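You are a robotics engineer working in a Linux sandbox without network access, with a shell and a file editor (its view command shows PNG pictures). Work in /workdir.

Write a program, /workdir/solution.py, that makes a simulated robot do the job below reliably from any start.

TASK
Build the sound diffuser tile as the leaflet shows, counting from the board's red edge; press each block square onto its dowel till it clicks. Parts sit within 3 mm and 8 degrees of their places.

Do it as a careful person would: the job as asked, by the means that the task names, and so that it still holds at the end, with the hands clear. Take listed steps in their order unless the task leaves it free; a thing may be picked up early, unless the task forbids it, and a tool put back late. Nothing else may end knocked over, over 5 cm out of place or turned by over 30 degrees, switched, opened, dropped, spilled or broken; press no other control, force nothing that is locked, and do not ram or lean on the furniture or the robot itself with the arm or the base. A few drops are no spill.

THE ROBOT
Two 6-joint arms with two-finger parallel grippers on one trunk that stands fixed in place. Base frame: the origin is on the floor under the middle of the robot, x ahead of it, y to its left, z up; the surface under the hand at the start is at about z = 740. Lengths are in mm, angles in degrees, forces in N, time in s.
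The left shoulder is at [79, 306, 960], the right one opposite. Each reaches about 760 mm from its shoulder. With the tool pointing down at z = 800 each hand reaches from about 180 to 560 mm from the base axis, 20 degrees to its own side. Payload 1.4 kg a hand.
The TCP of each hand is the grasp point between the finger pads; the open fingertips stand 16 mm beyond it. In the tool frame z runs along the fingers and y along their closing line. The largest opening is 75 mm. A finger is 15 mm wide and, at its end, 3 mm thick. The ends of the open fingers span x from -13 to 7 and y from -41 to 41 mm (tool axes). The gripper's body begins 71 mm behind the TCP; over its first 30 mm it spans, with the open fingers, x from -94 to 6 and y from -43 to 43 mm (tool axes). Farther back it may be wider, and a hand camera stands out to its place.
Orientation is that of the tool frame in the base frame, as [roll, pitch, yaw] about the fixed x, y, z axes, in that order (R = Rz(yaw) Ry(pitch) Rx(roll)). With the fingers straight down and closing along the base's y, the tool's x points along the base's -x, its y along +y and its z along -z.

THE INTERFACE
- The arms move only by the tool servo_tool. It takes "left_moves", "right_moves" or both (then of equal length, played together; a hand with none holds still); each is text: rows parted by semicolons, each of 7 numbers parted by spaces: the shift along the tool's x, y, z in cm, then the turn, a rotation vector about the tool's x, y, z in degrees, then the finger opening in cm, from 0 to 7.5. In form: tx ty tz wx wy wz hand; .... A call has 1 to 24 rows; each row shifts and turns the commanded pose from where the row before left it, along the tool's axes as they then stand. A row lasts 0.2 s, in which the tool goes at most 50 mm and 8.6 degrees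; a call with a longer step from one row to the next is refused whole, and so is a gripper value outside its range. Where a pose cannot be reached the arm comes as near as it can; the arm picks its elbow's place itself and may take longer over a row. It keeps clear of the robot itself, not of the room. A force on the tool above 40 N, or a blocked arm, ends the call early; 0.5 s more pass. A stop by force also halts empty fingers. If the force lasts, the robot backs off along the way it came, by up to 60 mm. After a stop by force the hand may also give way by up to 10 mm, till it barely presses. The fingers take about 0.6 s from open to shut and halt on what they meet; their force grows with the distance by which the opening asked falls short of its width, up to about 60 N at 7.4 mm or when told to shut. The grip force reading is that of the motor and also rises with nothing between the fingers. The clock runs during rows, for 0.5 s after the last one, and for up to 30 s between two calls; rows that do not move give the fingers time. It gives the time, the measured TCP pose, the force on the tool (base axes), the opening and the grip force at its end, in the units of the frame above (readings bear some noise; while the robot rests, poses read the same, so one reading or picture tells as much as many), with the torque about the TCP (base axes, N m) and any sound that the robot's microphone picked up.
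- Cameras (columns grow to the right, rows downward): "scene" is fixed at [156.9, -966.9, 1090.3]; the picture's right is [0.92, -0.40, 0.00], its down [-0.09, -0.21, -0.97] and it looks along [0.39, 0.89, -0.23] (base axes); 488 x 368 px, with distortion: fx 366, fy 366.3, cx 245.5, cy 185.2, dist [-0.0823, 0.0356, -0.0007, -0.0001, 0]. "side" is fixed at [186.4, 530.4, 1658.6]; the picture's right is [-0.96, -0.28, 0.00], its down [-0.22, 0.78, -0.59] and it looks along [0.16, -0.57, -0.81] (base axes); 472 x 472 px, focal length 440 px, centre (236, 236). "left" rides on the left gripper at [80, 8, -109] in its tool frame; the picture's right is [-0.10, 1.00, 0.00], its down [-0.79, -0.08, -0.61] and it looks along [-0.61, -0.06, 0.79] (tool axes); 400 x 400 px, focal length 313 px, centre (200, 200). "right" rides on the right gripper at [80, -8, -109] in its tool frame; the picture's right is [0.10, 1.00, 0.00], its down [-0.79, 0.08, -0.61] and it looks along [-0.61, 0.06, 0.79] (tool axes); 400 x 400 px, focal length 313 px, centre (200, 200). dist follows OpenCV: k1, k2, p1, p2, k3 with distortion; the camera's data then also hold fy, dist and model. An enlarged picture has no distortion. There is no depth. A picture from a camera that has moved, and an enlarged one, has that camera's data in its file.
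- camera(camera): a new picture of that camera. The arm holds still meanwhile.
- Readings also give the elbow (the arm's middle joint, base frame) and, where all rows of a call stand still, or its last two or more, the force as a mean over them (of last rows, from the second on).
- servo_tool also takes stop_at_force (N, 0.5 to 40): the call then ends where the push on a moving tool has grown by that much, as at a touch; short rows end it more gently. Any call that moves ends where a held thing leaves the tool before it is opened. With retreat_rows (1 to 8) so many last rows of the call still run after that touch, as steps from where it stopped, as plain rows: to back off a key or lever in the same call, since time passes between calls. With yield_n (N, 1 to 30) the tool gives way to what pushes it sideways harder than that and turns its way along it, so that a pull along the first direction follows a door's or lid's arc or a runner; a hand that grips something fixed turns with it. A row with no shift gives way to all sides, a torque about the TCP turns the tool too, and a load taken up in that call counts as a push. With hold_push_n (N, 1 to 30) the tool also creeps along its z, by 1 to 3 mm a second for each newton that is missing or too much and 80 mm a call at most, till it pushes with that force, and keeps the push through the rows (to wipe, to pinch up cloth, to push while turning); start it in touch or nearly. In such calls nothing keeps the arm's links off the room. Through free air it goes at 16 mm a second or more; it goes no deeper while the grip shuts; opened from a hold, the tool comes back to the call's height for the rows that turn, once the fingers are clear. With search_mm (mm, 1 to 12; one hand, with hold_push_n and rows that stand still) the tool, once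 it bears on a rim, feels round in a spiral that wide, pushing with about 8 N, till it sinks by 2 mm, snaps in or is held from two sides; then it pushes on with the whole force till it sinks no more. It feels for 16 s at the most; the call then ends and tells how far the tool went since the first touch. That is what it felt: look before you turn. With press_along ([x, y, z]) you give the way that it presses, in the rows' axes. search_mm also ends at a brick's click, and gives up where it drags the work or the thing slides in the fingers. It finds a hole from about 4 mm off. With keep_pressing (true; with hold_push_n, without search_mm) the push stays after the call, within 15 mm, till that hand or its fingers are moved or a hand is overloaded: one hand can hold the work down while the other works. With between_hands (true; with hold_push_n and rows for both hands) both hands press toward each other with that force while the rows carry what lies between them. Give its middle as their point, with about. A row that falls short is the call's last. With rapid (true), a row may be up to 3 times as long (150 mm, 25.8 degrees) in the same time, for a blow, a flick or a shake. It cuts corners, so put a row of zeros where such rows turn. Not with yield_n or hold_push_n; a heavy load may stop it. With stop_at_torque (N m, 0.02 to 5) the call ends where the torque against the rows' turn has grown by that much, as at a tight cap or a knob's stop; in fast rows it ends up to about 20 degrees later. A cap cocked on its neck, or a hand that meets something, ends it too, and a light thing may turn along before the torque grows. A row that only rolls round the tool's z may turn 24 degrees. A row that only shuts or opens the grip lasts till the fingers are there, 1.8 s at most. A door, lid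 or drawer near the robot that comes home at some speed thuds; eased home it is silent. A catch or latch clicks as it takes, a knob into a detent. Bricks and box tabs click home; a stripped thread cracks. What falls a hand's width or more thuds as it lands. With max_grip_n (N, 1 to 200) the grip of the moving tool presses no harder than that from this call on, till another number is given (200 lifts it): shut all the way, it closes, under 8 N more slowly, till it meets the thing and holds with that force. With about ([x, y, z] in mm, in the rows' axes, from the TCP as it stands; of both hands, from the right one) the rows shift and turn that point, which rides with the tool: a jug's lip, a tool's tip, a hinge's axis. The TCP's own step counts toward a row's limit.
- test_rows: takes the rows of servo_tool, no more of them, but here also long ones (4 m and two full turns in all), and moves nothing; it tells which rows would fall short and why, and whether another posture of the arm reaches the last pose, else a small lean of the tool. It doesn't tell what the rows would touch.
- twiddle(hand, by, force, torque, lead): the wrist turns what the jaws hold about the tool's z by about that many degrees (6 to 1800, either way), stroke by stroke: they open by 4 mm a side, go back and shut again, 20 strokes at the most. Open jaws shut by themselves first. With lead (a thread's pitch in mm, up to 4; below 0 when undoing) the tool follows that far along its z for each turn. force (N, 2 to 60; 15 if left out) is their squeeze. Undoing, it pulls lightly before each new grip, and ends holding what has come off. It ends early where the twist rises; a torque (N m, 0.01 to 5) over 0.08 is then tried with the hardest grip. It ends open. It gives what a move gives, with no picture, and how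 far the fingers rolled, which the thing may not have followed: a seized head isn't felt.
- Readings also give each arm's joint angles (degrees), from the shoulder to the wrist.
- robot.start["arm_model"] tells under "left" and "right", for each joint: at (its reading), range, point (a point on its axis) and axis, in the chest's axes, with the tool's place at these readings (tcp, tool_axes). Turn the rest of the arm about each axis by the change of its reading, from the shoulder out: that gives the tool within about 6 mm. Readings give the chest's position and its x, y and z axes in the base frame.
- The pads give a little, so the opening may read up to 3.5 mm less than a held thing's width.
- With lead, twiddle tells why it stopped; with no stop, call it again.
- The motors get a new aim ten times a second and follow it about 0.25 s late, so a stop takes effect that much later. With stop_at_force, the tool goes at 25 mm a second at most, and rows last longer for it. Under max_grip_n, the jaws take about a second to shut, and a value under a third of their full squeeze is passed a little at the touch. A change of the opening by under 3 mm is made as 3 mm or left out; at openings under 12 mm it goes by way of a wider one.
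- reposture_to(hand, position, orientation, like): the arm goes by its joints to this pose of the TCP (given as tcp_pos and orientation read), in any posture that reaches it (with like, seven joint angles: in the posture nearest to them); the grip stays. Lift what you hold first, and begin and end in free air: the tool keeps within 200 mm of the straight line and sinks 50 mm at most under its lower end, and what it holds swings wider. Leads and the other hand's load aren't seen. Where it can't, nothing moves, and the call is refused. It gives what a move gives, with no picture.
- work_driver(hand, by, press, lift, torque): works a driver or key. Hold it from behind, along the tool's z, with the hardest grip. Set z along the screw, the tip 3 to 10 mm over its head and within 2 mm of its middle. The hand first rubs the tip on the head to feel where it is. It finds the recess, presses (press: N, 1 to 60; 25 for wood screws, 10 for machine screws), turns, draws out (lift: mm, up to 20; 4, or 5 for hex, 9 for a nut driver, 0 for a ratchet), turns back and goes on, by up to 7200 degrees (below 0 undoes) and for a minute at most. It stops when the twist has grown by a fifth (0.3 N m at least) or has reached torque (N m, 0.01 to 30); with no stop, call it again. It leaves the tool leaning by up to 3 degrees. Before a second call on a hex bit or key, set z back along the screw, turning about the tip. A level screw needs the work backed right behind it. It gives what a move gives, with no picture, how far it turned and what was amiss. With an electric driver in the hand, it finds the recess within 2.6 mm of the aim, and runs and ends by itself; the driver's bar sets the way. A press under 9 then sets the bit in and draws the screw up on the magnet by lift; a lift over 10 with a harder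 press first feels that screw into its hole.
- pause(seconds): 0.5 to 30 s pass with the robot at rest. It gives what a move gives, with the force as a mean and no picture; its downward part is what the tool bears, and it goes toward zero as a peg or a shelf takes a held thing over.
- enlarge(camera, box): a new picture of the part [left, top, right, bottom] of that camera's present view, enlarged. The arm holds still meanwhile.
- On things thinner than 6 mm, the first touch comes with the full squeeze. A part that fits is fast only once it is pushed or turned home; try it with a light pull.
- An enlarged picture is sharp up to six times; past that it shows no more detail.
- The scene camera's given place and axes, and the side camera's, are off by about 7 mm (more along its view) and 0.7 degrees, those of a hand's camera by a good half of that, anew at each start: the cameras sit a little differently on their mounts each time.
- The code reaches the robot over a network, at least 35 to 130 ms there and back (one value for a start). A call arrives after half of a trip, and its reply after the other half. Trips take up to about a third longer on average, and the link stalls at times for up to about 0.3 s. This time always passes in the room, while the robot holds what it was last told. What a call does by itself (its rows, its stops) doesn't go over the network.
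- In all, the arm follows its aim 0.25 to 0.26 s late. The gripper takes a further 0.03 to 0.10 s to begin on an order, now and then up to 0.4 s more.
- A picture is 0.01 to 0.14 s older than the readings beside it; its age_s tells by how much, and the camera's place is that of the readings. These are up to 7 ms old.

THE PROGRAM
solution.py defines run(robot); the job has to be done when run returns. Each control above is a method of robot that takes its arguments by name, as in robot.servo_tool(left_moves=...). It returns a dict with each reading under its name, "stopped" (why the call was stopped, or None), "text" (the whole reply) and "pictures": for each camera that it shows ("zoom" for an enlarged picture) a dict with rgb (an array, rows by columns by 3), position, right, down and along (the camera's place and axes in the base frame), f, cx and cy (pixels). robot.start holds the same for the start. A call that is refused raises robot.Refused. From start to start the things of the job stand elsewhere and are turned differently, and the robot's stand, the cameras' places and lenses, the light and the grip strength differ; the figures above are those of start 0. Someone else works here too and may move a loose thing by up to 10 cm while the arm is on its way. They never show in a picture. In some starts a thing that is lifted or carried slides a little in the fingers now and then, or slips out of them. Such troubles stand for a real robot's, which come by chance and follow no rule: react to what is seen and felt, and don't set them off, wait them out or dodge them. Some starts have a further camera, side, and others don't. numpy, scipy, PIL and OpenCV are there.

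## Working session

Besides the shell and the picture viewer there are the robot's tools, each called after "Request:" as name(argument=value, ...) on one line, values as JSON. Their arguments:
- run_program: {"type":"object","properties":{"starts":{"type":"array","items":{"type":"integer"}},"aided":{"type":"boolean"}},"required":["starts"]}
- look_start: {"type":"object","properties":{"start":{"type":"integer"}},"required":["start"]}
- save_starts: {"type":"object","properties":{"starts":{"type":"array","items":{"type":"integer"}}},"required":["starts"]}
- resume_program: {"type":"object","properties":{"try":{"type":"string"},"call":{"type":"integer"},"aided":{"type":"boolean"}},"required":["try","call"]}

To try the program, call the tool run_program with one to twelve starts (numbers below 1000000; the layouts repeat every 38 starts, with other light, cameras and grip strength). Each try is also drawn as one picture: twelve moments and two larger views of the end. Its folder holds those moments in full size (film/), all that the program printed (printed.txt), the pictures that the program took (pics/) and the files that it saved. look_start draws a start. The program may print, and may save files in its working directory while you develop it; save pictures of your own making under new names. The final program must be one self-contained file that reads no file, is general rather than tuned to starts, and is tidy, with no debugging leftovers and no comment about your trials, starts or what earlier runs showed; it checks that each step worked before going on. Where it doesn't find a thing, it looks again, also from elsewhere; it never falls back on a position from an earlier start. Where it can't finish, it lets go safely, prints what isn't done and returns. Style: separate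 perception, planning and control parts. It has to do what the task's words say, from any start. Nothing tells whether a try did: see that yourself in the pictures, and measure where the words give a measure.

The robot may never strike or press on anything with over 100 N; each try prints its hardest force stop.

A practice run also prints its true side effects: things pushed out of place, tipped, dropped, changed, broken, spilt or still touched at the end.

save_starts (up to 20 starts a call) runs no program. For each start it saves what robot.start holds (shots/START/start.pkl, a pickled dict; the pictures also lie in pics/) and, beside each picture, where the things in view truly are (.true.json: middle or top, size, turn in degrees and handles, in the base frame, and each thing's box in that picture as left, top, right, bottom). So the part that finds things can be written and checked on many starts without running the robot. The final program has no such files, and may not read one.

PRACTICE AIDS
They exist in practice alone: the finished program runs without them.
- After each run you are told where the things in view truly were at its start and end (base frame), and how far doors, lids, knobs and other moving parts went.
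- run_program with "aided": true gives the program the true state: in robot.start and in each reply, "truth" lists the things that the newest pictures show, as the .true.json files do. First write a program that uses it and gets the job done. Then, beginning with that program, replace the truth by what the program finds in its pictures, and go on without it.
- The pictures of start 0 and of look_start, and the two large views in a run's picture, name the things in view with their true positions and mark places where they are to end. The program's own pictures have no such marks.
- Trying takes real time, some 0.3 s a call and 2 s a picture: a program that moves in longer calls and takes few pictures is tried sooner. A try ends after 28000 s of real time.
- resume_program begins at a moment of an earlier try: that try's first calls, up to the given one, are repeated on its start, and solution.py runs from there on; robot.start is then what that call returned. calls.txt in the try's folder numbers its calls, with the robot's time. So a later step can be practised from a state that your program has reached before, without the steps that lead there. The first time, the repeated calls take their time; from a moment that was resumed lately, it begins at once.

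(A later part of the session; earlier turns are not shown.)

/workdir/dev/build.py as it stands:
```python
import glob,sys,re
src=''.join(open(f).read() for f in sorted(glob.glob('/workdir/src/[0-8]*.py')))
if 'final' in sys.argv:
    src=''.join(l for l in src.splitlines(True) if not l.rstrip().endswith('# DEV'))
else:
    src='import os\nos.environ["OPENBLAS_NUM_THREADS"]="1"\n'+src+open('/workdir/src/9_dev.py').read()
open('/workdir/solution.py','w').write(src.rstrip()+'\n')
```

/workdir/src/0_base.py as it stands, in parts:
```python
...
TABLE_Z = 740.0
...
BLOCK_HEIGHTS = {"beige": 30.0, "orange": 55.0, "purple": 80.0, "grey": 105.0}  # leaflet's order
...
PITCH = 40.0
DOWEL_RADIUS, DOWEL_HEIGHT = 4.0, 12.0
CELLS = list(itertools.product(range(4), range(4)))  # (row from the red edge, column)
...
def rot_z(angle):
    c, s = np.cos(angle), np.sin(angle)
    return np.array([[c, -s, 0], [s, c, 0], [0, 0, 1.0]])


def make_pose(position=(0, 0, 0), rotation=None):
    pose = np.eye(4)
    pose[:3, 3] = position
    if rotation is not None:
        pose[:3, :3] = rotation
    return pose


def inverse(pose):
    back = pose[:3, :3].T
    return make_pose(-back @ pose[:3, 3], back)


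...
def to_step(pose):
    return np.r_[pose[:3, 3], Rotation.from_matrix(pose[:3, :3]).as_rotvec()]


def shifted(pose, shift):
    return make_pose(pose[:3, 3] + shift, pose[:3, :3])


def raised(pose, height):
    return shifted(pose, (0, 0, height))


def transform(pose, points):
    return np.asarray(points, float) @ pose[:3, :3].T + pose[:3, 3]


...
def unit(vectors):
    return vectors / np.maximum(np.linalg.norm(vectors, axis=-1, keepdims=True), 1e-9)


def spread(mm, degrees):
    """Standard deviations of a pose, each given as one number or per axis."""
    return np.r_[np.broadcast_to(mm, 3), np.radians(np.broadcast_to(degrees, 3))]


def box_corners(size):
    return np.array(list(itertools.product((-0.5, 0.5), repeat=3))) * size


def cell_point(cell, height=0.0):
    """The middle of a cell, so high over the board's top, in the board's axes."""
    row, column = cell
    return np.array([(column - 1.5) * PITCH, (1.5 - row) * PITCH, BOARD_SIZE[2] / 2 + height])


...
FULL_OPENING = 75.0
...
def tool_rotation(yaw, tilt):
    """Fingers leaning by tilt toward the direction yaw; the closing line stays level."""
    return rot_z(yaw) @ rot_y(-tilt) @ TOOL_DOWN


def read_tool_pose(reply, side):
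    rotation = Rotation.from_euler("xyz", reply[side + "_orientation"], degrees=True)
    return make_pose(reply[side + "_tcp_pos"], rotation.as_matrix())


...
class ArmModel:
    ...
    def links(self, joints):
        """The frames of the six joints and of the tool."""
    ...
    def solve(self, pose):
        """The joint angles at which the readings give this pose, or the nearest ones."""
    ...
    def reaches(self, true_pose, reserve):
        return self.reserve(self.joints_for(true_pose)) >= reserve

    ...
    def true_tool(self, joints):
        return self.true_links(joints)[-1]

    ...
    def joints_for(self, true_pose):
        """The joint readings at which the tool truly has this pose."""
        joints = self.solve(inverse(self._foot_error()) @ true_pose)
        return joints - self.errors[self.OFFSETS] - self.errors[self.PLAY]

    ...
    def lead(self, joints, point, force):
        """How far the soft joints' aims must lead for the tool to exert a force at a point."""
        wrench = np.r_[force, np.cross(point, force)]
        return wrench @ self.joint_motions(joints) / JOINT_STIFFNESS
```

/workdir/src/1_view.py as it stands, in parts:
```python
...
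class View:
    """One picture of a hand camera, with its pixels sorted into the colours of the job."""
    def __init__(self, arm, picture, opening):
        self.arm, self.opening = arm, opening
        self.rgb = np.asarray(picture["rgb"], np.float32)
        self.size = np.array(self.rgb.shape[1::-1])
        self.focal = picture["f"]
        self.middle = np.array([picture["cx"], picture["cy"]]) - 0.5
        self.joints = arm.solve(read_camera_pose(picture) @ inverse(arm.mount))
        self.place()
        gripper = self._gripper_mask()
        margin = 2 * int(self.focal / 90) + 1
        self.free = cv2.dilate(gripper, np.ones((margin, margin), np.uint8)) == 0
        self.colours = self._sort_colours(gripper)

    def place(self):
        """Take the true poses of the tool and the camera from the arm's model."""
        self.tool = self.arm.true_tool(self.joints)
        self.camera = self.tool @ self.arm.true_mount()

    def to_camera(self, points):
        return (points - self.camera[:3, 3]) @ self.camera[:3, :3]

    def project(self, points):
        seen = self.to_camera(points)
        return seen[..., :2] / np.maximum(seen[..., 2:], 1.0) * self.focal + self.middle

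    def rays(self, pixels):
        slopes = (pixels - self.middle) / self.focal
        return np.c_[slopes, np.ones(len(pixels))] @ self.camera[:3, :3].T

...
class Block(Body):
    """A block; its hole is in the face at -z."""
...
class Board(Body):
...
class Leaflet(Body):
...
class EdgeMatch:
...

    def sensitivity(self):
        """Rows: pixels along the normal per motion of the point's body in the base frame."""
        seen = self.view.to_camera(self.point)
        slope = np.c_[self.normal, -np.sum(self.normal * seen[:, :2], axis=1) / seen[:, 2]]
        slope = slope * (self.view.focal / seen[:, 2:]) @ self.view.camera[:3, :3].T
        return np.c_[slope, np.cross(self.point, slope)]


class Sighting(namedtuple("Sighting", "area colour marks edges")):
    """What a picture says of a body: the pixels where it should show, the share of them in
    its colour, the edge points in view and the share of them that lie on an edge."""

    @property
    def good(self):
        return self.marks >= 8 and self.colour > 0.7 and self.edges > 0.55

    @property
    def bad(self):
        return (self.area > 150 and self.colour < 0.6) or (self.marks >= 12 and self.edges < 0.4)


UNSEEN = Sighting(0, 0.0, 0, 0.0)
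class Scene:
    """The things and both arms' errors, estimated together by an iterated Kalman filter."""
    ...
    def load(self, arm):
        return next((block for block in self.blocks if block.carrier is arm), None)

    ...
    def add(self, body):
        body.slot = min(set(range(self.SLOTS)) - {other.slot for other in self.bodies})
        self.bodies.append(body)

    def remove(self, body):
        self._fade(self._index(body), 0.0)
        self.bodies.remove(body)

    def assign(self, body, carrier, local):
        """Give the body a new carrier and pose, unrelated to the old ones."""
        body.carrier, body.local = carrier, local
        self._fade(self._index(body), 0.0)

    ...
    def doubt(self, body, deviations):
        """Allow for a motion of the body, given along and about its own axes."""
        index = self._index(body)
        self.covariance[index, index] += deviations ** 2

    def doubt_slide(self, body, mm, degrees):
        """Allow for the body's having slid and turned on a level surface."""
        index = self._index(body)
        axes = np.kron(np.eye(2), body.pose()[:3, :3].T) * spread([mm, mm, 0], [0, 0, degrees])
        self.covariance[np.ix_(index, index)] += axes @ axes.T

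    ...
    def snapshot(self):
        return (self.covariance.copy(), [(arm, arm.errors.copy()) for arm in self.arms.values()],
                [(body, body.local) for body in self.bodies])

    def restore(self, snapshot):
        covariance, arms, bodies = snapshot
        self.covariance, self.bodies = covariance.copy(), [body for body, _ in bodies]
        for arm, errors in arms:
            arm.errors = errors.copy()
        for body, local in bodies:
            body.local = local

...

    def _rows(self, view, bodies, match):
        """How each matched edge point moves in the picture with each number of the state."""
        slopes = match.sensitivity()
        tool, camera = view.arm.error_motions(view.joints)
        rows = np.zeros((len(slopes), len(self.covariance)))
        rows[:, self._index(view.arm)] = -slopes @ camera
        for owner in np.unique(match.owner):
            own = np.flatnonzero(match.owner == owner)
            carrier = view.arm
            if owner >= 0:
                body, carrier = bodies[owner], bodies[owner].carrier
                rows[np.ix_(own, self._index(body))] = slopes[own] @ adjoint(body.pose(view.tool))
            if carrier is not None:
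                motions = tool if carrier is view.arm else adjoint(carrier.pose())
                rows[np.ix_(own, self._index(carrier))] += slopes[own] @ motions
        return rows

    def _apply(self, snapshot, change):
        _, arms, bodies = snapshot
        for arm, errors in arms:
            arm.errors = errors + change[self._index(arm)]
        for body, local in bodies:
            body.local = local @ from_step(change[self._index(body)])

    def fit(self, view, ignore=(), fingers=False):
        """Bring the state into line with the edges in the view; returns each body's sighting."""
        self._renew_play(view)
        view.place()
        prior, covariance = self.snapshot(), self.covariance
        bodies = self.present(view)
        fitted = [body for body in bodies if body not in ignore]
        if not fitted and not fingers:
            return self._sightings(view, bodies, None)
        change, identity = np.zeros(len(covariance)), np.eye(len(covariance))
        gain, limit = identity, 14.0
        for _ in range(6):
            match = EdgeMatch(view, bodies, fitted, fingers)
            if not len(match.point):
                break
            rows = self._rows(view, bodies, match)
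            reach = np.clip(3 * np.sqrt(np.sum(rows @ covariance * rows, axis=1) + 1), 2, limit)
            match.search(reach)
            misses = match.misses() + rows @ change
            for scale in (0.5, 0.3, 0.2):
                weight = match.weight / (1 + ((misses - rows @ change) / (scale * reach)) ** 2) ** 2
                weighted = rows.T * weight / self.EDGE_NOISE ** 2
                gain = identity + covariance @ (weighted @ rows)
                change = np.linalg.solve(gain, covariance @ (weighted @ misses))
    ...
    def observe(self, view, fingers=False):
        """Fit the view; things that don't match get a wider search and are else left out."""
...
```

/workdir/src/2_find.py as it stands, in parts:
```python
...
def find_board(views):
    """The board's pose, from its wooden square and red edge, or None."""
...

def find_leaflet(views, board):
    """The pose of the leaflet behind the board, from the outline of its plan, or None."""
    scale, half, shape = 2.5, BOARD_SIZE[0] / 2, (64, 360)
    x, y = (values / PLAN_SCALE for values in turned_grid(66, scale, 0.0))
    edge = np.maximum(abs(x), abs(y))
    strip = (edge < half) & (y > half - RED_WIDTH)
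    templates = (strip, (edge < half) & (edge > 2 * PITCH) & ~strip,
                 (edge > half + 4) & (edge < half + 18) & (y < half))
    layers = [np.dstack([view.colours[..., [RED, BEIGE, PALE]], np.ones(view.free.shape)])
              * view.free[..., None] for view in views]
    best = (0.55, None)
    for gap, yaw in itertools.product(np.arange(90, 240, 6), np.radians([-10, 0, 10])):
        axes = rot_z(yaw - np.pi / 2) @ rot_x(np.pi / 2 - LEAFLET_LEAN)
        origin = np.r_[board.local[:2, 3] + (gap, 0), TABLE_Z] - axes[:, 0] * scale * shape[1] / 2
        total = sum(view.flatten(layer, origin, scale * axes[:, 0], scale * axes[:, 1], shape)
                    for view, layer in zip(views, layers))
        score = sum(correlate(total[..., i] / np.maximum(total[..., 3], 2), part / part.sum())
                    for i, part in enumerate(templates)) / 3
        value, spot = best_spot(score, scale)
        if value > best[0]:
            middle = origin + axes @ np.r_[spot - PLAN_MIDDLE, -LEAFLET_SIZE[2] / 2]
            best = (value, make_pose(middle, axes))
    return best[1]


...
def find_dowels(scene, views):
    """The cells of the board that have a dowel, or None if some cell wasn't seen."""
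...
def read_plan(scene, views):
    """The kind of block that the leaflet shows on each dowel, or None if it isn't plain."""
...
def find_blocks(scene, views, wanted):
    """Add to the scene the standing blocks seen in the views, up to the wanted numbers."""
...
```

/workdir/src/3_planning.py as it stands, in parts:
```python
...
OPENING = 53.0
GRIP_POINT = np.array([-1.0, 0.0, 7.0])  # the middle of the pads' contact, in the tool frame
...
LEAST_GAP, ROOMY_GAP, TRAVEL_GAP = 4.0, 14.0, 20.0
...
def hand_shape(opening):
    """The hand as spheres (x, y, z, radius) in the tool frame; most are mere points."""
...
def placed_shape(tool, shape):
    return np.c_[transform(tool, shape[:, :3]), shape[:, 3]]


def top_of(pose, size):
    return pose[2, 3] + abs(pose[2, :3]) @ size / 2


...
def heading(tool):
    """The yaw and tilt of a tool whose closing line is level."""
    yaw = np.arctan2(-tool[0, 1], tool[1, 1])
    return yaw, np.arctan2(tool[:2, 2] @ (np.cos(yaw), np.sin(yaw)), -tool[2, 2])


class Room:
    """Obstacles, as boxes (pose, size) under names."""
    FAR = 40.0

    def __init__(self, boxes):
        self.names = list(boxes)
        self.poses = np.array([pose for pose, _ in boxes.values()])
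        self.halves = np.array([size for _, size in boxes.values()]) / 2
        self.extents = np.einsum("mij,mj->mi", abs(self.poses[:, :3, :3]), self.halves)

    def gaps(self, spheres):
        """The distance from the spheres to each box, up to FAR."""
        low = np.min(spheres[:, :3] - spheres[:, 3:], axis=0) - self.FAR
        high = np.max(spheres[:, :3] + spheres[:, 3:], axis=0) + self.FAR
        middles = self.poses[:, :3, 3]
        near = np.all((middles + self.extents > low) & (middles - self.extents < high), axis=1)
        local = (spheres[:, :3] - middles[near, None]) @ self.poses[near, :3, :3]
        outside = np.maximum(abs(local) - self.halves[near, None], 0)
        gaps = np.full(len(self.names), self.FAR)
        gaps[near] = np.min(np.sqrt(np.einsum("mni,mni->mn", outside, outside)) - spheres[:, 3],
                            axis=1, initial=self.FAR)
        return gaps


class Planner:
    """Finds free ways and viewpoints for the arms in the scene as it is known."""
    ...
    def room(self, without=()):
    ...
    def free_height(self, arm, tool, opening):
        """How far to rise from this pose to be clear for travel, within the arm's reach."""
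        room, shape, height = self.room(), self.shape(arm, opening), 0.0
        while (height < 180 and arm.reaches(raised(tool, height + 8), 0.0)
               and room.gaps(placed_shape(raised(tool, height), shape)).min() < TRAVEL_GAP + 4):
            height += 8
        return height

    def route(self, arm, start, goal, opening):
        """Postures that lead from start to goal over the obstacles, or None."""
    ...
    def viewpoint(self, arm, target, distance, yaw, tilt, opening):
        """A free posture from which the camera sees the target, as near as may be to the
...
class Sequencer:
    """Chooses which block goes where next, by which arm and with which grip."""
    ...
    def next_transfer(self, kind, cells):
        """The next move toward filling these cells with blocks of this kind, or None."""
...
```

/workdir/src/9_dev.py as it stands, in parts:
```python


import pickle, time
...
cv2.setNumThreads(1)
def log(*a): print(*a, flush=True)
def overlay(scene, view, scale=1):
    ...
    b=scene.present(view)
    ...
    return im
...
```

View /workdir/view/a.png

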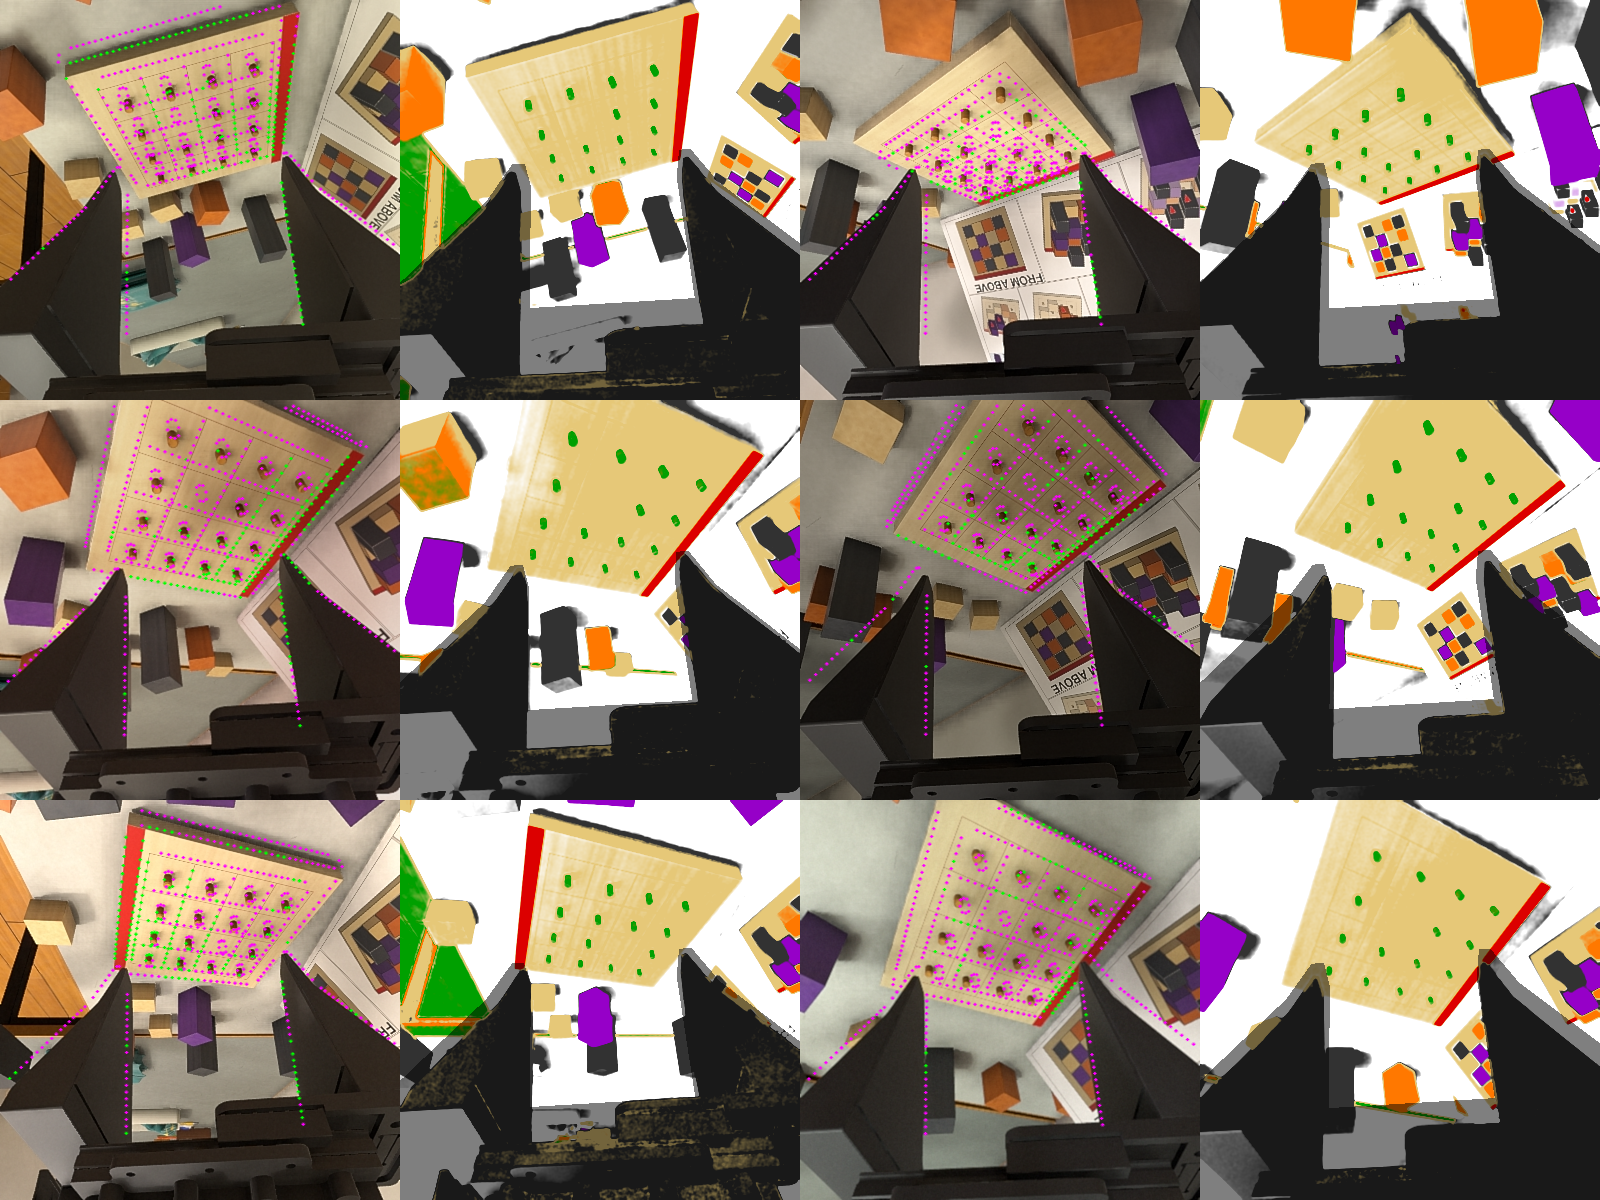

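```bash
cd /workdir; python3 - <<'E'
p='/workdir/src/1_view.py'; s=open(p).read()
a=s.index('    def sensitivity(self):'); b=s.index('class Sighting')
s=s[:a].rstrip()+'\n\n\n'+s[b:]
s=s.replace('''    def rays(self, pixels):''','''    def sensitivity(self, points, normals):
        """Rows: pixels along the normal per motion of the point's body in the base frame."""
        seen = self.to_camera(points)
        slope = np.c_[normals, -np.sum(normals * seen[:, :2], axis=1) / seen[:, 2]]
        slope = slope * (self.focal / seen[:, 2:]) @ self.camera[:3, :3].T
        return np.c_[slope, np.cross(points, slope)]

    def rays(self, pixels):''')
s=s.replace('''    def _rows(self, view, bodies, match):
        """How each matched edge point moves in the picture with each number of the state."""
        slopes = match.sensitivity()
''','''    def _rows(self, view, bodies, owners, slopes):
        """How points of the bodies move in the picture with each number of the state."""
''')
s=s.replace('''        for owner in np.unique(match.owner):
            own = np.flatnonzero(match.owner == owner)''','''        for owner in np.unique(owners):
            own = np.flatnonzero(owners == owner)''')
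s=s.replace("rows = self._rows(view, bodies, match)","rows = self._rows(view, bodies, match.owner, view.sensitivity(match.point, match.normal))")
s=s.replace('''    def fit(self, view,''','''    def align(self, view, body, seen):
        """Shift the state, as a start for a fit, till the body shows where the pose seen does."""
        corners = np.repeat(box_corners(body.size), 2, axis=0)
        normals = np.tile(np.eye(2), (8, 1))
        points = transform(body.pose(view.tool), corners)
        misses = np.sum((view.project(transform(seen, corners)) - view.project(points)) * normals, 1)
        rows = self._rows(view, [body], np.zeros(16, int), view.sensitivity(points, normals))
        spreads = rows @ self.covariance @ rows.T + 25 * np.eye(16)
        self._apply(self.snapshot(), self.covariance @ rows.T @ np.linalg.solve(spreads, misses))

    def fit(self, view,''')
open(p,'w').write(s)
p='/workdir/src/2_find.py'; s=open(p).read()
s=s.replace('''def find_leaflet(''','''def match_board(scene, view):
    """Fit a view of the board, which may show far from where it is expected; returns whether
    it then matches. If it doesn't, the scene stays as it was."""
    before = scene.snapshot()
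    for search in (False, True):
        view.place()
        seen = find_board([view]) if search else None
        if seen is not None:
            scene.align(view, scene.board, seen)
        sighting = scene.fit(view, fingers=view.opening > 70).get(scene.board, UNSEEN)
        log("board", view.arm.side, search, sighting)  # DEV
        if sighting.marks > 100 and sighting.edges > 0.68:
            return True
        scene.restore(before)
    return False


def find_leaflet(''')
open(p,'w').write(s)
E
cat > src/4_control.py <<'E'
# ======================================================================================
# Control
# ======================================================================================

MOST_ROWS = 24
DITHER = np.radians([0.6, -0.8, 0.8, 1.5, 1.5, 1.5])  # a little over the joints' dead bands
FLEX = 0.17  # mm per newton that the arm bends unread
DOWN = np.array([0.0, 0.0, -1.0])


class Setback(Exception):
    """A step went wrong; the job looks again and goes on from what it finds."""


def dithered(postures, shares):
    """The postures with a shake laid over them, which keeps friction from holding joints back."""
    return [joints + (-1) ** index * share * DITHER
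            for index, (joints, share) in enumerate(zip(postures, shares))]


class Hand:
    """Moves one arm along postures, and keeps its readings."""

    def __init__(self, robot, arm):
        self.robot, self.arm, self.side = robot, arm, arm.side
        self.reply = robot.start
        self.aim, self.opening = self.joints, self.width

    @property
    def joints(self):
        return self.arm.solve(read_tool_pose(self.reply, self.side))

    @property
    def tool(self):
        return self.arm.true_tool(self.joints)

    @property
    def width(self):
        return self.reply[self.side + "_grip_width"]

    @property
    def holding(self):
        return self.opening == 0 and self.width > 20

    @property
    def clicked(self):
        heard = [line for line in self.reply["text"].splitlines() if line.startswith("heard")]
        return any("snap" in line or "click" in line for line in heard)

    def picture(self):
        picture = self.robot.camera(camera=self.side)["pictures"][self.side]
        return View(self.arm, picture, self.width)

    def anchor(self):
        """Make the present pose the commanded one, from which rows count. In free air only."""
        self.aim = self.joints
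        try:
            self.reply = self.robot.reposture_to(
                hand=self.side, position=list(self.reply[self.side + "_tcp_pos"]),
                orientation=list(self.reply[self.side + "_orientation"]))
        except self.robot.Refused:
            self.reply = self.robot.pause(seconds=0.5)

    def play(self, postures, opening=None, **options):
        """Pass through the postures, one to a row."""
        self.opening = self.opening if opening is None else opening
        for first in range(0, len(postures), MOST_ROWS):
            part = [self.aim, *postures[first:first + MOST_ROWS]]
            poses = [self.arm.links(joints)[-1] for joints in part]
            steps = [to_step(inverse(a) @ b) for a, b in zip(poses, poses[1:])]
            rows = [(*step[:3] / 10, *np.degrees(step[3:]), self.opening / 10) for step in steps]
            text = ";".join(" ".join(f"{value:.5f}" for value in row) for row in rows)
            self.reply = self.robot.servo_tool(**{self.side + "_moves": text}, **options)
            self.aim = self.joints if "now the measured" in self.reply["text"] else part[-1]
            if self.reply["stopped"] and not options:
                self.aim = self.joints
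                raise Setback(f"the {self.side} arm was stopped: {self.reply['stopped']}")

    def paced(self, way, pace):
        """The way from the present aim, cut into rows of at most pace mm."""
        postures, last = [], self.aim
        for goal in way:
            poses = [self.arm.links(joints)[-1] for joints in np.linspace(last, goal, 7)]
            steps = np.array([to_step(inverse(a) @ b) for a, b in zip(poses, poses[1:])])
            count = 6 * max(np.linalg.norm(steps[:, :3], axis=1).max() / pace,
                            np.linalg.norm(steps[:, 3:], axis=1).max() / np.radians(7.5))
            postures += list(np.linspace(last, goal, int(np.ceil(count - 1e-6)) + 1)[1:])
            last = goal
        return postures

    def travel(self, way, opening=None):
        """Follow a way of postures and come to rest at its end."""
        postures = [self.aim, self.aim] + self.paced(way, 38.0)
        easing = [0.3 * postures[-2] + 0.7 * postures[-1]]
        self.play(postures[2:-1] + easing + [way[-1]] * 2, opening)

    def line(self, start, goal, pace):
        """Postures, after the start, that take the tool straight to the goal pose."""
        shift = start[:3, 3] - goal[:3, 3]
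        count = int(np.linalg.norm(shift) / pace) + 1
        return [self.arm.joints_for(shifted(goal, shift * (1 - index / count)))
                for index in range(1, count + 1)]

    def slide(self, goal, pace=15.0, shake=0.0):
        """Move the tool in a straight line."""
        postures = self.paced(self.line(self.arm.true_tool(self.aim), goal, pace), 2 * pace)
        if shake:
            shares = [shake] * len(postures) + [0.6 * shake, 0.3 * shake, 0.0]
            postures = dithered(postures + [self.arm.joints_for(goal)] * 3, shares)
        self.play(postures)

    def settle(self, goal, point, tolerance):
        """Bring a point of the tool frame to rest over its place at the goal pose."""
        correction = np.zeros(3)
        for attempt in range(6):
            miss = transform(self.tool, point) - transform(goal, point)
            if np.hypot(*miss[:2]) < tolerance * (1 + attempt / 8) and abs(miss[2]) < 2.0:
                break
            correction -= (0.4 if attempt else 0.25) * miss
            joints = self.arm.joints_for(shifted(goal, correction))
            self.play(dithered([joints] * 6, (1.0, 0.85, 0.65, 0.45, 0.2, 0.0)))
        log("   settle", attempt, miss)  # DEV

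    def pushing(self, pose, force):
        """The aim at which the tool, stopped at this pose, pushes down with that force."""
        joints = self.arm.joints_for(raised(pose, -FLEX * force))
        return joints + self.arm.lead(joints, transform(pose, GRIP_POINT), force * DOWN)

    def set_fingers(self, opening):
        self.play([self.aim] * 2, opening)


E
cat > src/5_job.py <<'E'
class Rig:
    """Takes either hand to postures and viewpoints; only one is over the table at a time."""

    def __init__(self, robot, scene):
        self.scene, self.planner = scene, Planner(scene)
        self.hands = {arm: Hand(robot, arm) for arm in scene.arms.values()}

    @staticmethod
    def rest_posture(arm):
        return arm.solve(make_pose((200, 490 * arm.sign, 1000), tool_rotation(0.7 * arm.sign, 0.0)))

    def move(self, arm, joints, opening=None):
        hand = self.hands[arm]
        way = self.planner.route(arm, hand.aim, joints, max(hand.opening, opening or 0))
        if way is None:
            raise Setback(f"no free way for the {arm.side} arm")
        hand.travel(way, opening)

    def park(self, arm):
        if np.max(abs(self.hands[arm].aim - self.rest_posture(arm))) > 0.05:
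            self.move(arm, self.rest_posture(arm))

    def go(self, arm, joints, opening=None):
        for other in self.hands:
            if other is not arm:
                self.park(other)
        self.move(arm, joints, opening)

    def rise(self, arm):
        hand = self.hands[arm]
        tool = arm.true_tool(hand.aim)
        hand.slide(raised(tool, self.planner.free_height(arm, tool, hand.opening)))

    def go_above(self, arm, tool, opening=None):
        height = self.planner.free_height(arm, tool, opening or self.hands[arm].opening)
        self.go(arm, arm.joints_for(raised(tool, height)), opening)

    def nearest_arm(self, point):
        return min(self.hands, key=lambda arm: np.hypot(*(point[:2] - arm.foot[:2, 3])))

    def look(self, arm, target, distance, turn=0.0, tilt=5.0, opening=None):
        """A view of the target, or None. Turn and tilt are wishes, in degrees; the turn counts
        from the way that leads from the arm's foot to the target."""
        yaw = bearing(arm, target) + np.radians(turn)
        joints = self.planner.viewpoint(arm, target, distance, yaw, np.radians(tilt),
                                        opening or self.hands[arm].opening)
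        if joints is None:
            return None
        self.go(arm, joints, opening)
        return self.hands[arm].picture()


# ======================================================================================
# The job
# ======================================================================================

class Unfinished(Exception):
    """The job can't be taken any further."""


class Surveyor:
    """Looks round till the board, the leaflet and the blocks are known."""

    def __init__(self, rig):
        self.rig, self.scene = rig, rig.scene

    def survey(self):
        views = []
        for arm in self.rig.hands:
            views += self.calibrate(arm)
        self.read_leaflet(views)
        for arm in reversed(self.rig.hands):
            views += self.sweep(arm, 0.0)
        find_blocks(self.scene, views, Counter(self.scene.plan.values()))
        for view in views:
            self.scene.observe(view)
            dump("survey", self.scene, view)  # DEV

    def locate_board(self, arm):
        """A first view in which the arm's camera is matched to the board."""
        scene = self.scene
        for x, y in ((430, -30), (380, 60), (380, -140), (500, 0), (450, -200), (450, 160)):
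            middle = scene.board.local[:2, 3] + (x - 430, y + 30) if scene.board else (x, y)
            view = self.rig.look(arm, np.r_[middle, TABLE_Z], 440, 15 * arm.sign, 5, FULL_OPENING)
            seen = find_board([view]) if view else None
            if seen is None:
                continue
            fresh = scene.board is None
            if fresh:
                scene.board = Board(seen)
                scene.add(scene.board)
                scene.doubt_slide(scene.board, 40.0, 8.0)
            if match_board(scene, view):
                return view
            dump("noboard", self.scene, view)  # DEV
            if fresh:
                scene.remove(scene.board)
                scene.board = None
        raise Unfinished("the board wasn't found")

    def calibrate(self, arm):
        """Learn the arm's errors from views of the board in differing postures."""
        views = [self.locate_board(arm)]
        for distance, turn, tilt in ((350, 40, 10), (280, 65, 0), (300, -15, 0), (300, 25, 25),
                                     (380, 0, 10), (330, 50, 15), (260, 20, 5)):
            view = self.rig.look(arm, self.scene.board.local[:3, 3], distance, turn * arm.sign, tilt)
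            if view and match_board(self.scene, view):
                views.append(view)
            if len(views) == 5:
                return views
        raise Unfinished(f"the {arm.side} camera's pictures don't match the board")

    def read_leaflet(self, views):
        scene, looks = self.scene, []
        for aside in (-120, -40, -200, 60, 160):
            target = scene.board.local[:3, 3] + (170, aside, 40)
            arm = self.rig.nearest_arm(target)
            view = self.rig.look(arm, target, 330, -np.degrees(bearing(arm, target)), 30)
            if view is None:
                continue
            scene.observe(view)
            looks.append(view)
            pose = find_leaflet(looks, scene.board)
            dowels = find_dowels(scene, views + looks)
            if pose is None or dowels is None:
                continue
            scene.leaflet, scene.board.dowels = Leaflet(pose), dowels
            scene.add(scene.leaflet)
            scene.doubt_slide(scene.leaflet, 10.0, 5.0)
            scene.doubt(scene.leaflet, spread(3.0, 0.3))
            for other in [view] + views:
                scene.fit(other)
            scene.plan = read_plan(scene, looks)
            log("plan", scene.plan and "".join(scene.plan.get(c, "-")[0] for c in CELLS), scene.leaflet.local[:3, 3])  # DEV
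            if scene.plan:
                views += looks
                return
            scene.remove(scene.leaflet)
            scene.leaflet = None
        raise Unfinished("the leaflet couldn't be read")

    def sweep(self, arm, turn):
        """Views that cover the arm's side of the table round the board."""
        views = []
        for ahead, aside in ((200, 280), (40, 240), (-120, 250), (-150, 60)):
            target = self.scene.board.local[:3, 3] + (ahead, aside * arm.sign, 20)
            view = self.rig.look(arm, target, 370, turn, 0, FULL_OPENING)
            if view:
                self.scene.observe(view, fingers=True)
                views.append(view)
        return views

    def find_missing(self, hints):
        """Look for the blocks whose places are unknown: round the hints, then everywhere."""
        scene, views = self.scene, []
        wanted = Counter(scene.plan.values())
        for turn, hint in itertools.product((0, 45, -45), hints):
            view = self.rig.look(self.rig.nearest_arm(hint), hint, 380, turn, 0, FULL_OPENING)
            if view:
                scene.observe(view)
                dump("seek", self.scene, view)  # DEV
                views.append(view)
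            if len(views) > 1:
                find_blocks(scene, views, wanted)
            if scene.complete:
                return
        for turn, arm in itertools.product((30, -30), self.rig.hands):
            views = views[-8:] + self.sweep(arm, turn)
            find_blocks(scene, views, wanted)
            if scene.complete:
                return


class Builder:
    """Carries the blocks to the board and presses them home."""

    def __init__(self, rig):
        self.rig, self.scene, self.planner = rig, rig.scene, rig.planner
        self.surveyor = Surveyor(rig)
        self.hints = []  # where blocks were last known to be that have gone missing

    def open_cells(self):
        filled = {block.cell for block in self.scene.blocks}
        return [cell for cell in self.scene.plan if cell not in filled]

    def build(self):
        self.surveyor.survey()
        sequencer = Sequencer(self.scene, self.planner)
        for _ in range(70):
            cells = self.open_cells()
            if not cells:
                return
            if not self.scene.complete:
                self.surveyor.find_missing(self.hints)
                self.hints = []
            kind = min((self.scene.plan[cell] for cell in cells), key=BLOCK_HEIGHTS.get)
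            transfer = sequencer.next_transfer(
                kind, [cell for cell in cells if self.scene.plan[cell] == kind])
            if transfer is None:
                raise Unfinished(f"no {kind} block can be brought to the board")
            log("TRANSFER", clock(), transfer.block, transfer.block.local[:2, 3], transfer.take.arm.side, np.degrees(heading(transfer.take.tool)), transfer.cell or transfer.target[:2, 3], np.degrees(heading(transfer.put.tool)))  # DEV
            try:
                self.carry_out(transfer)
            except Setback as setback:
                print(f"Trying again: {setback}.")
                sequencer.setbacks.update((transfer.block, transfer.cell))
                self.recover()

    def inspect(self, arm, target, distance, tool):
        """Look at the target with the tool headed as given, and update the scene."""
        yaw, tilt = np.degrees(heading(tool))
        view = self.rig.look(arm, target, distance, yaw - np.degrees(bearing(arm, target)), tilt,
                             None if self.scene.load(arm) else FULL_OPENING)
        if view is None:
            raise Setback("no viewpoint is free")
        dump("before", self.scene, view)  # DEV
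        sightings = self.scene.observe(view)
        dump("after", self.scene, view, sightings)  # DEV
        gone = [block for block in self.scene.loose if sightings.get(block, UNSEEN).bad]
        for block in gone:
            self.forget(block, block.local[:3, 3])
        if gone:
            raise Setback(f"a {gone[0]} isn't where it was")
        return sightings

    def forget(self, block, place):
        self.hints.append(np.r_[place[:2], TABLE_Z + 20])
        self.scene.remove(block)

    def carry_out(self, transfer):
        self.pick(transfer.block, transfer.take)
        if transfer.cell:
            self.mount(transfer.block, transfer.cell, transfer.put)
        else:
            self.set_down(transfer.block, transfer.put)

    def pick(self, block, grip):
        arm, hand = grip.arm, self.rig.hands[grip.arm]
        hold = inverse(block.local) @ grip.tool
        for distance in (210, 270):
            if self.inspect(arm, block.local[:3, 3], distance, grip.tool).get(block, UNSEEN).good:
                break
        else:
            self.forget(block, block.local[:3, 3])
            raise Setback(f"the {block} isn't seen clearly")
        tool = block.local @ hold
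        gaps = self.planner.room((block, "unknown")).gaps(placed_shape(tool, hand_shape(grip.opening)))
        if gaps.min() < LEAST_GAP - 1.5 or not arm.reaches(tool, -5.0):
            raise Setback(f"the {block} needs another grip")
        self.rig.go_above(arm, tool, grip.opening)
        hand.slide(tool, 12.0, 0.7)
        hand.settle(tool, GRIP_POINT, 2.0)
        hand.set_fingers(0.0)
        if not hand.holding:
            raise Setback(f"the fingers missed the {block}")
        self.scene.assign(block, arm, squared_in_fingers(inverse(hand.tool) @ block.local))
        self.scene.doubt(block, spread(1.0, 1.5))
        self.rig.rise(arm)

    def mount(self, block, cell, grip):
        arm, hand, board = grip.arm, self.rig.hands[grip.arm], self.scene.board
        for distance in (230, 300, 360):
            sightings = self.inspect(arm, transform(board.local, cell_point(cell)), distance, grip.tool)
            if sightings.get(block, UNSEEN).good and sightings.get(board, UNSEEN).good:
                break
        else:
            raise Setback(f"the held {block} and the board aren't seen clearly")
        seat = nearest_twin(board.seat(cell, block.kind), grip.tool @ block.local)
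        tool = seat @ inverse(block.local)
        foot = transform(block.local, (0, 0, -block.size[2] / 2))
        self.rig.go_above(arm, tool)
        for shift in entry_shifts(self.scene, cell):
            hand.slide(shifted(tool, shift), 10.0, 0.7)
            hand.settle(shifted(tool, shift), foot, 1.8 if shift[:2].any() else 1.0)
        self.lower_onto_dowel(hand, tool, foot)
        self.press(hand, tool)
        hand.set_fingers(OPENING)
        self.scene.assign(block, board, inverse(board.local) @ seat)
        self.scene.doubt_slide(block, 0.3, 1.0)
        block.cell = cell
        self.rig.rise(arm)

    @staticmethod
    def lower_onto_dowel(hand, tool, foot):
        def height():
            return transform(hand.tool, foot)[2] - transform(tool, foot)[2]

        postures = hand.line(hand.arm.true_tool(hand.aim), tool, 4.0) + [hand.pushing(tool, 3.0)] * 3
        hand.play(dithered(postures, [0.6] * (len(postures) - 2) + [0.3, 0.0]))
        log("   lowered", transform(hand.tool, foot) - transform(tool, foot))  # DEV
        for radius in (3.0, 6.0):
            if height() < DOWEL_HEIGHT / 2:
                return
            rest = raised(tool, height() - 3)
            hand.play([hand.pushing(shifted(rest, radius * rot_z(angle)[:, 0]), 4.0)
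                       for angle in np.radians(np.arange(0, 720, 60))] + [hand.pushing(tool, 2.0)])
            log("   wiggled", transform(hand.tool, foot) - transform(tool, foot))  # DEV
        if height() > DOWEL_HEIGHT / 2:
            raise Setback("the block didn't go onto its dowel")

    @staticmethod
    def press(hand, tool):
        for force in (26.0, 31.0, 36.0):
            aim = hand.pushing(tool, force)
            hand.play(hand.paced([aim], 12.0) + [aim])
            log("   pressed", force, hand.clicked, hand.reply[hand.side + "_contact_force"], hand.tool[:3, 3] - tool[:3, 3], np.degrees(to_step(inverse(tool) @ hand.tool)[3:]))  # DEV
            if hand.clicked:
                break
        clicked = hand.clicked
        hand.play(hand.paced([hand.arm.joints_for(tool)], 15.0))
        if not clicked:
            raise Setback("the block didn't click")

    def set_down(self, block, grip):
        arm, hand = grip.arm, self.rig.hands[grip.arm]
        spot = transform(grip.tool, block.local[:3, 3])
        self.inspect(arm, spot, 260, grip.tool)
        rest = resting_pose(grip.tool @ block.local, block.size)
        tool = rest @ inverse(block.local)
        self.rig.go_above(arm, tool)
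        hand.slide(raised(tool, -2.0), 10.0, 0.5)
        hand.set_fingers(min(FULL_OPENING, hand.width + 17))
        self.scene.assign(block, None, resting_pose(hand.tool @ block.local, block.size))
        self.scene.doubt_slide(block, 1.5, 3.0)
        block.detours += 1
        self.rig.rise(arm)

    def recover(self):
        for arm, hand in self.rig.hands.items():
            block = self.scene.load(arm)
            if block and hand.holding:
                raise Unfinished("a block is still held")
            if block:
                self.forget(block, hand.tool[:3, 3])
            if hand.opening == 0:
                hand.set_fingers(OPENING)
            self.rig.rise(arm)


def run(robot):
    robot = Recorder(robot)  # DEV
    rig = Rig(robot, Scene(robot.start))
    builder = Builder(rig)
    for hand in rig.hands.values():
        hand.anchor()
    try:
        builder.build()
    except (Unfinished, Setback) as reason:
        print(f"Not finished: {reason}.")
        return
    for arm in rig.hands:
        rig.park(arm)
    print("The tile is built.")


E
python3 - <<'E'
p='/workdir/src/3_planning.py'; s=open(p).read()
s=s.replace('''class Room:''','''def bearing(arm, point):
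    return np.arctan2(point[1] - arm.foot[1, 3], point[0] - arm.foot[0, 3])


def aligned(pose, direction):
    """The pose turned by the least angle that lays one of its axes along the direction."""
    axis = max((sign * axis for axis in pose[:3, :3].T for sign in (-1, 1)),
               key=lambda axis: axis @ direction)
    turn = unit(np.cross(axis, direction)) * np.arccos(min(1.0, axis @ direction))
    return make_pose(pose[:3, 3], Rotation.from_rotvec(turn).as_matrix() @ pose[:3, :3])


def squared_in_fingers(local):
    """Where closing fingers bring a block, in the tool frame."""
    return shifted(aligned(local, (0, 1, 0)), (0, -local[1, 3], 0))


def resting_pose(pose, size):
    """The nearest pose at which a block rests on the table."""
    pose = aligned(pose, (0, 0, 1))
    return raised(pose, TABLE_Z - 2 * pose[2, 3] + top_of(pose, size))


def nearest_twin(pose, other):
    """Of the pose's quarter turns about its own z, the one most like the other pose."""
    return max((pose @ make_pose(rotation=rot_z(quarter * np.pi / 2)) for quarter in range(4)),
               key=lambda twin: np.sum(twin[:3, :3] * other[:3, :3]))


def entry_shifts(scene, cell):
    """Shifts from its seat that a block passes on its way down: it keeps a little aside from
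    each neighbour's top edge, and ends just over the dowel."""
    beside = {}
    for block in scene.blocks:
        if block.cell and max(abs(np.subtract(block.cell, cell))) == 1:
            away = (cell_point(cell) - cell_point(block.cell)) / PITCH
            if abs(away).sum() == 1:
                beside.setdefault(block.size[2], []).append(away)
    shifts, walls = [], []
    for height in sorted(beside, reverse=True):
        aside = sum(away * (1.0 if any(away @ wall < 0 for wall in walls) else 2.5)
                    for away in beside[height])
        shifts.append(scene.board.local[:3, :3] @ aside + (0, 0, height - 5))
        walls += beside[height]
    return shifts + [np.array([0, 0, DOWEL_HEIGHT + 3.5])]


class Room:''',1)
open(p,'w').write(s)
p='/workdir/src/9_dev.py'; s=open(p).read()
s=s.replace("def log(*a): print(*a, flush=True)",'''REC=None
def log(*a):
    if REC: print(*a,file=REC.file,flush=True)
    else: print(*a,flush=True)
def clock(): return REC.clock if REC else 0
class Recorder:
    def __init__(s,robot):
        global REC; REC=s
        s.robot=robot; s.start=robot.start; s.Refused=robot.Refused; s.file=open('log.txt','w'); s.clock=0; s.n=0; s.k=0; s.pics={}; s.last=None
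        os.makedirs('dump',exist_ok=True)
    def __getattr__(s,name):
        def call(**kw):
            s.n+=1
            try: r=getattr(s.robot,name)(**kw)
            except s.Refused as e: log('!! refused',s.n,name,e); raise
            s.clock=r.get('clock',s.clock)
            if name=='camera': s.last=r
            else:
                extra=[l for l in r['text'].split('\\n') if l and not l.startswith(('left','right','chest','clock','heard: snap'))]
                if extra or r['stopped']: log('!!',s.n,s.clock,r['stopped'],extra)
            return r
        return call
def truth_of(b,view):
    P=b.pose(view.tool); T=[t for t in view.truth or [] if t['name'].startswith(b.kind if isinstance(b,Block) else 'dowel')]
    return min(T,key=lambda t:np.linalg.norm(t['centre']-P[:3,3])) if T else None
def state(scene):
    nm=lambda c: None if c is None else 'board' if c is scene.board else c.side
    return dict(cov=scene.covariance.copy(),plan=scene.plan,dowels=scene.board and scene.board.dowels,arms={k:(a.errors.copy(),a.neutral,a.mount) for k,a in scene.arms.items()},
        bodies=[(getattr(b,'kind',type(b).__name__),b.local,nm(b.carrier),b.slot,getattr(b,'cell',None)) for b in scene.bodies])
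def load_dump(path):
    d=pickle.load(open(path,'rb')); S=d['state']; sc=Scene(pickle.load(open('/workdir/shots/0/start.pkl','rb')))
    sc.covariance=S['cov']; sc.plan=S['plan']
    for k,a in sc.arms.items(): a.errors,a.neutral,a.mount=S['arms'][k]
    for kind,local,c,slot,cell in S['bodies']:
        if kind=='Board': b=sc.board=Board(local); b.dowels=S['dowels']
        elif kind=='Leaflet': b=sc.leaflet=Leaflet(local)
        else: b=Block(kind,local); b.cell=cell
        b.slot=slot; b.carrier=sc.board if c=='board' else sc.arms.get(c); sc.bodies.append(b)
    v=View(sc.arms[d['side']],d['picture'],d['opening']); v.truth=d['truth']; v.tool,v.camera=d['poses']
    return sc,v
def dump(tag,scene,view,sightings=None):
    if not REC: return
    if tag!='after':
        REC.k+=1
        pickle.dump(dict(state=state(scene),picture=view.picture,side=view.arm.side,opening=view.opening,truth=view.truth,poses=(view.tool,view.camera)),open('dump/%03d_%s.pkl'%(REC.k,tag),'wb'))
    for b,s in (sightings or {}).items():
        if (s.marks>=8 and not s.good) or s.bad or isinstance(b.carrier,ArmModel):
            t=truth_of(b,view) if not isinstance(b,Leaflet) else None
            log('   see',REC.k,'call',REC.n,'BAD' if s.bad else 'ok' if s.good else 'weak',getattr(b,'kind',type(b).__name__),'held' if isinstance(b.carrier,ArmModel) else getattr(b,'cell',''),b.pose(view.tool)[:3,3],s.area,'%.2f'%s.colour,s.marks,'%.2f'%s.edges,t and (t['centre'],t['tilt']))
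''')
open(p,'w').write(s)
p='/workdir/src/1_view.py'; s=open(p).read()
s=s.replace('''        self.arm, self.opening = arm, opening
''','''        self.arm, self.opening = arm, opening
        self.picture, self.truth = picture, REC and REC.last and REC.last.get("truth")  # DEV
''')
open(p,'w').write(s)
E
python3 dev/build.py; python3 -c "import solution"
```

```text
(no output)
```

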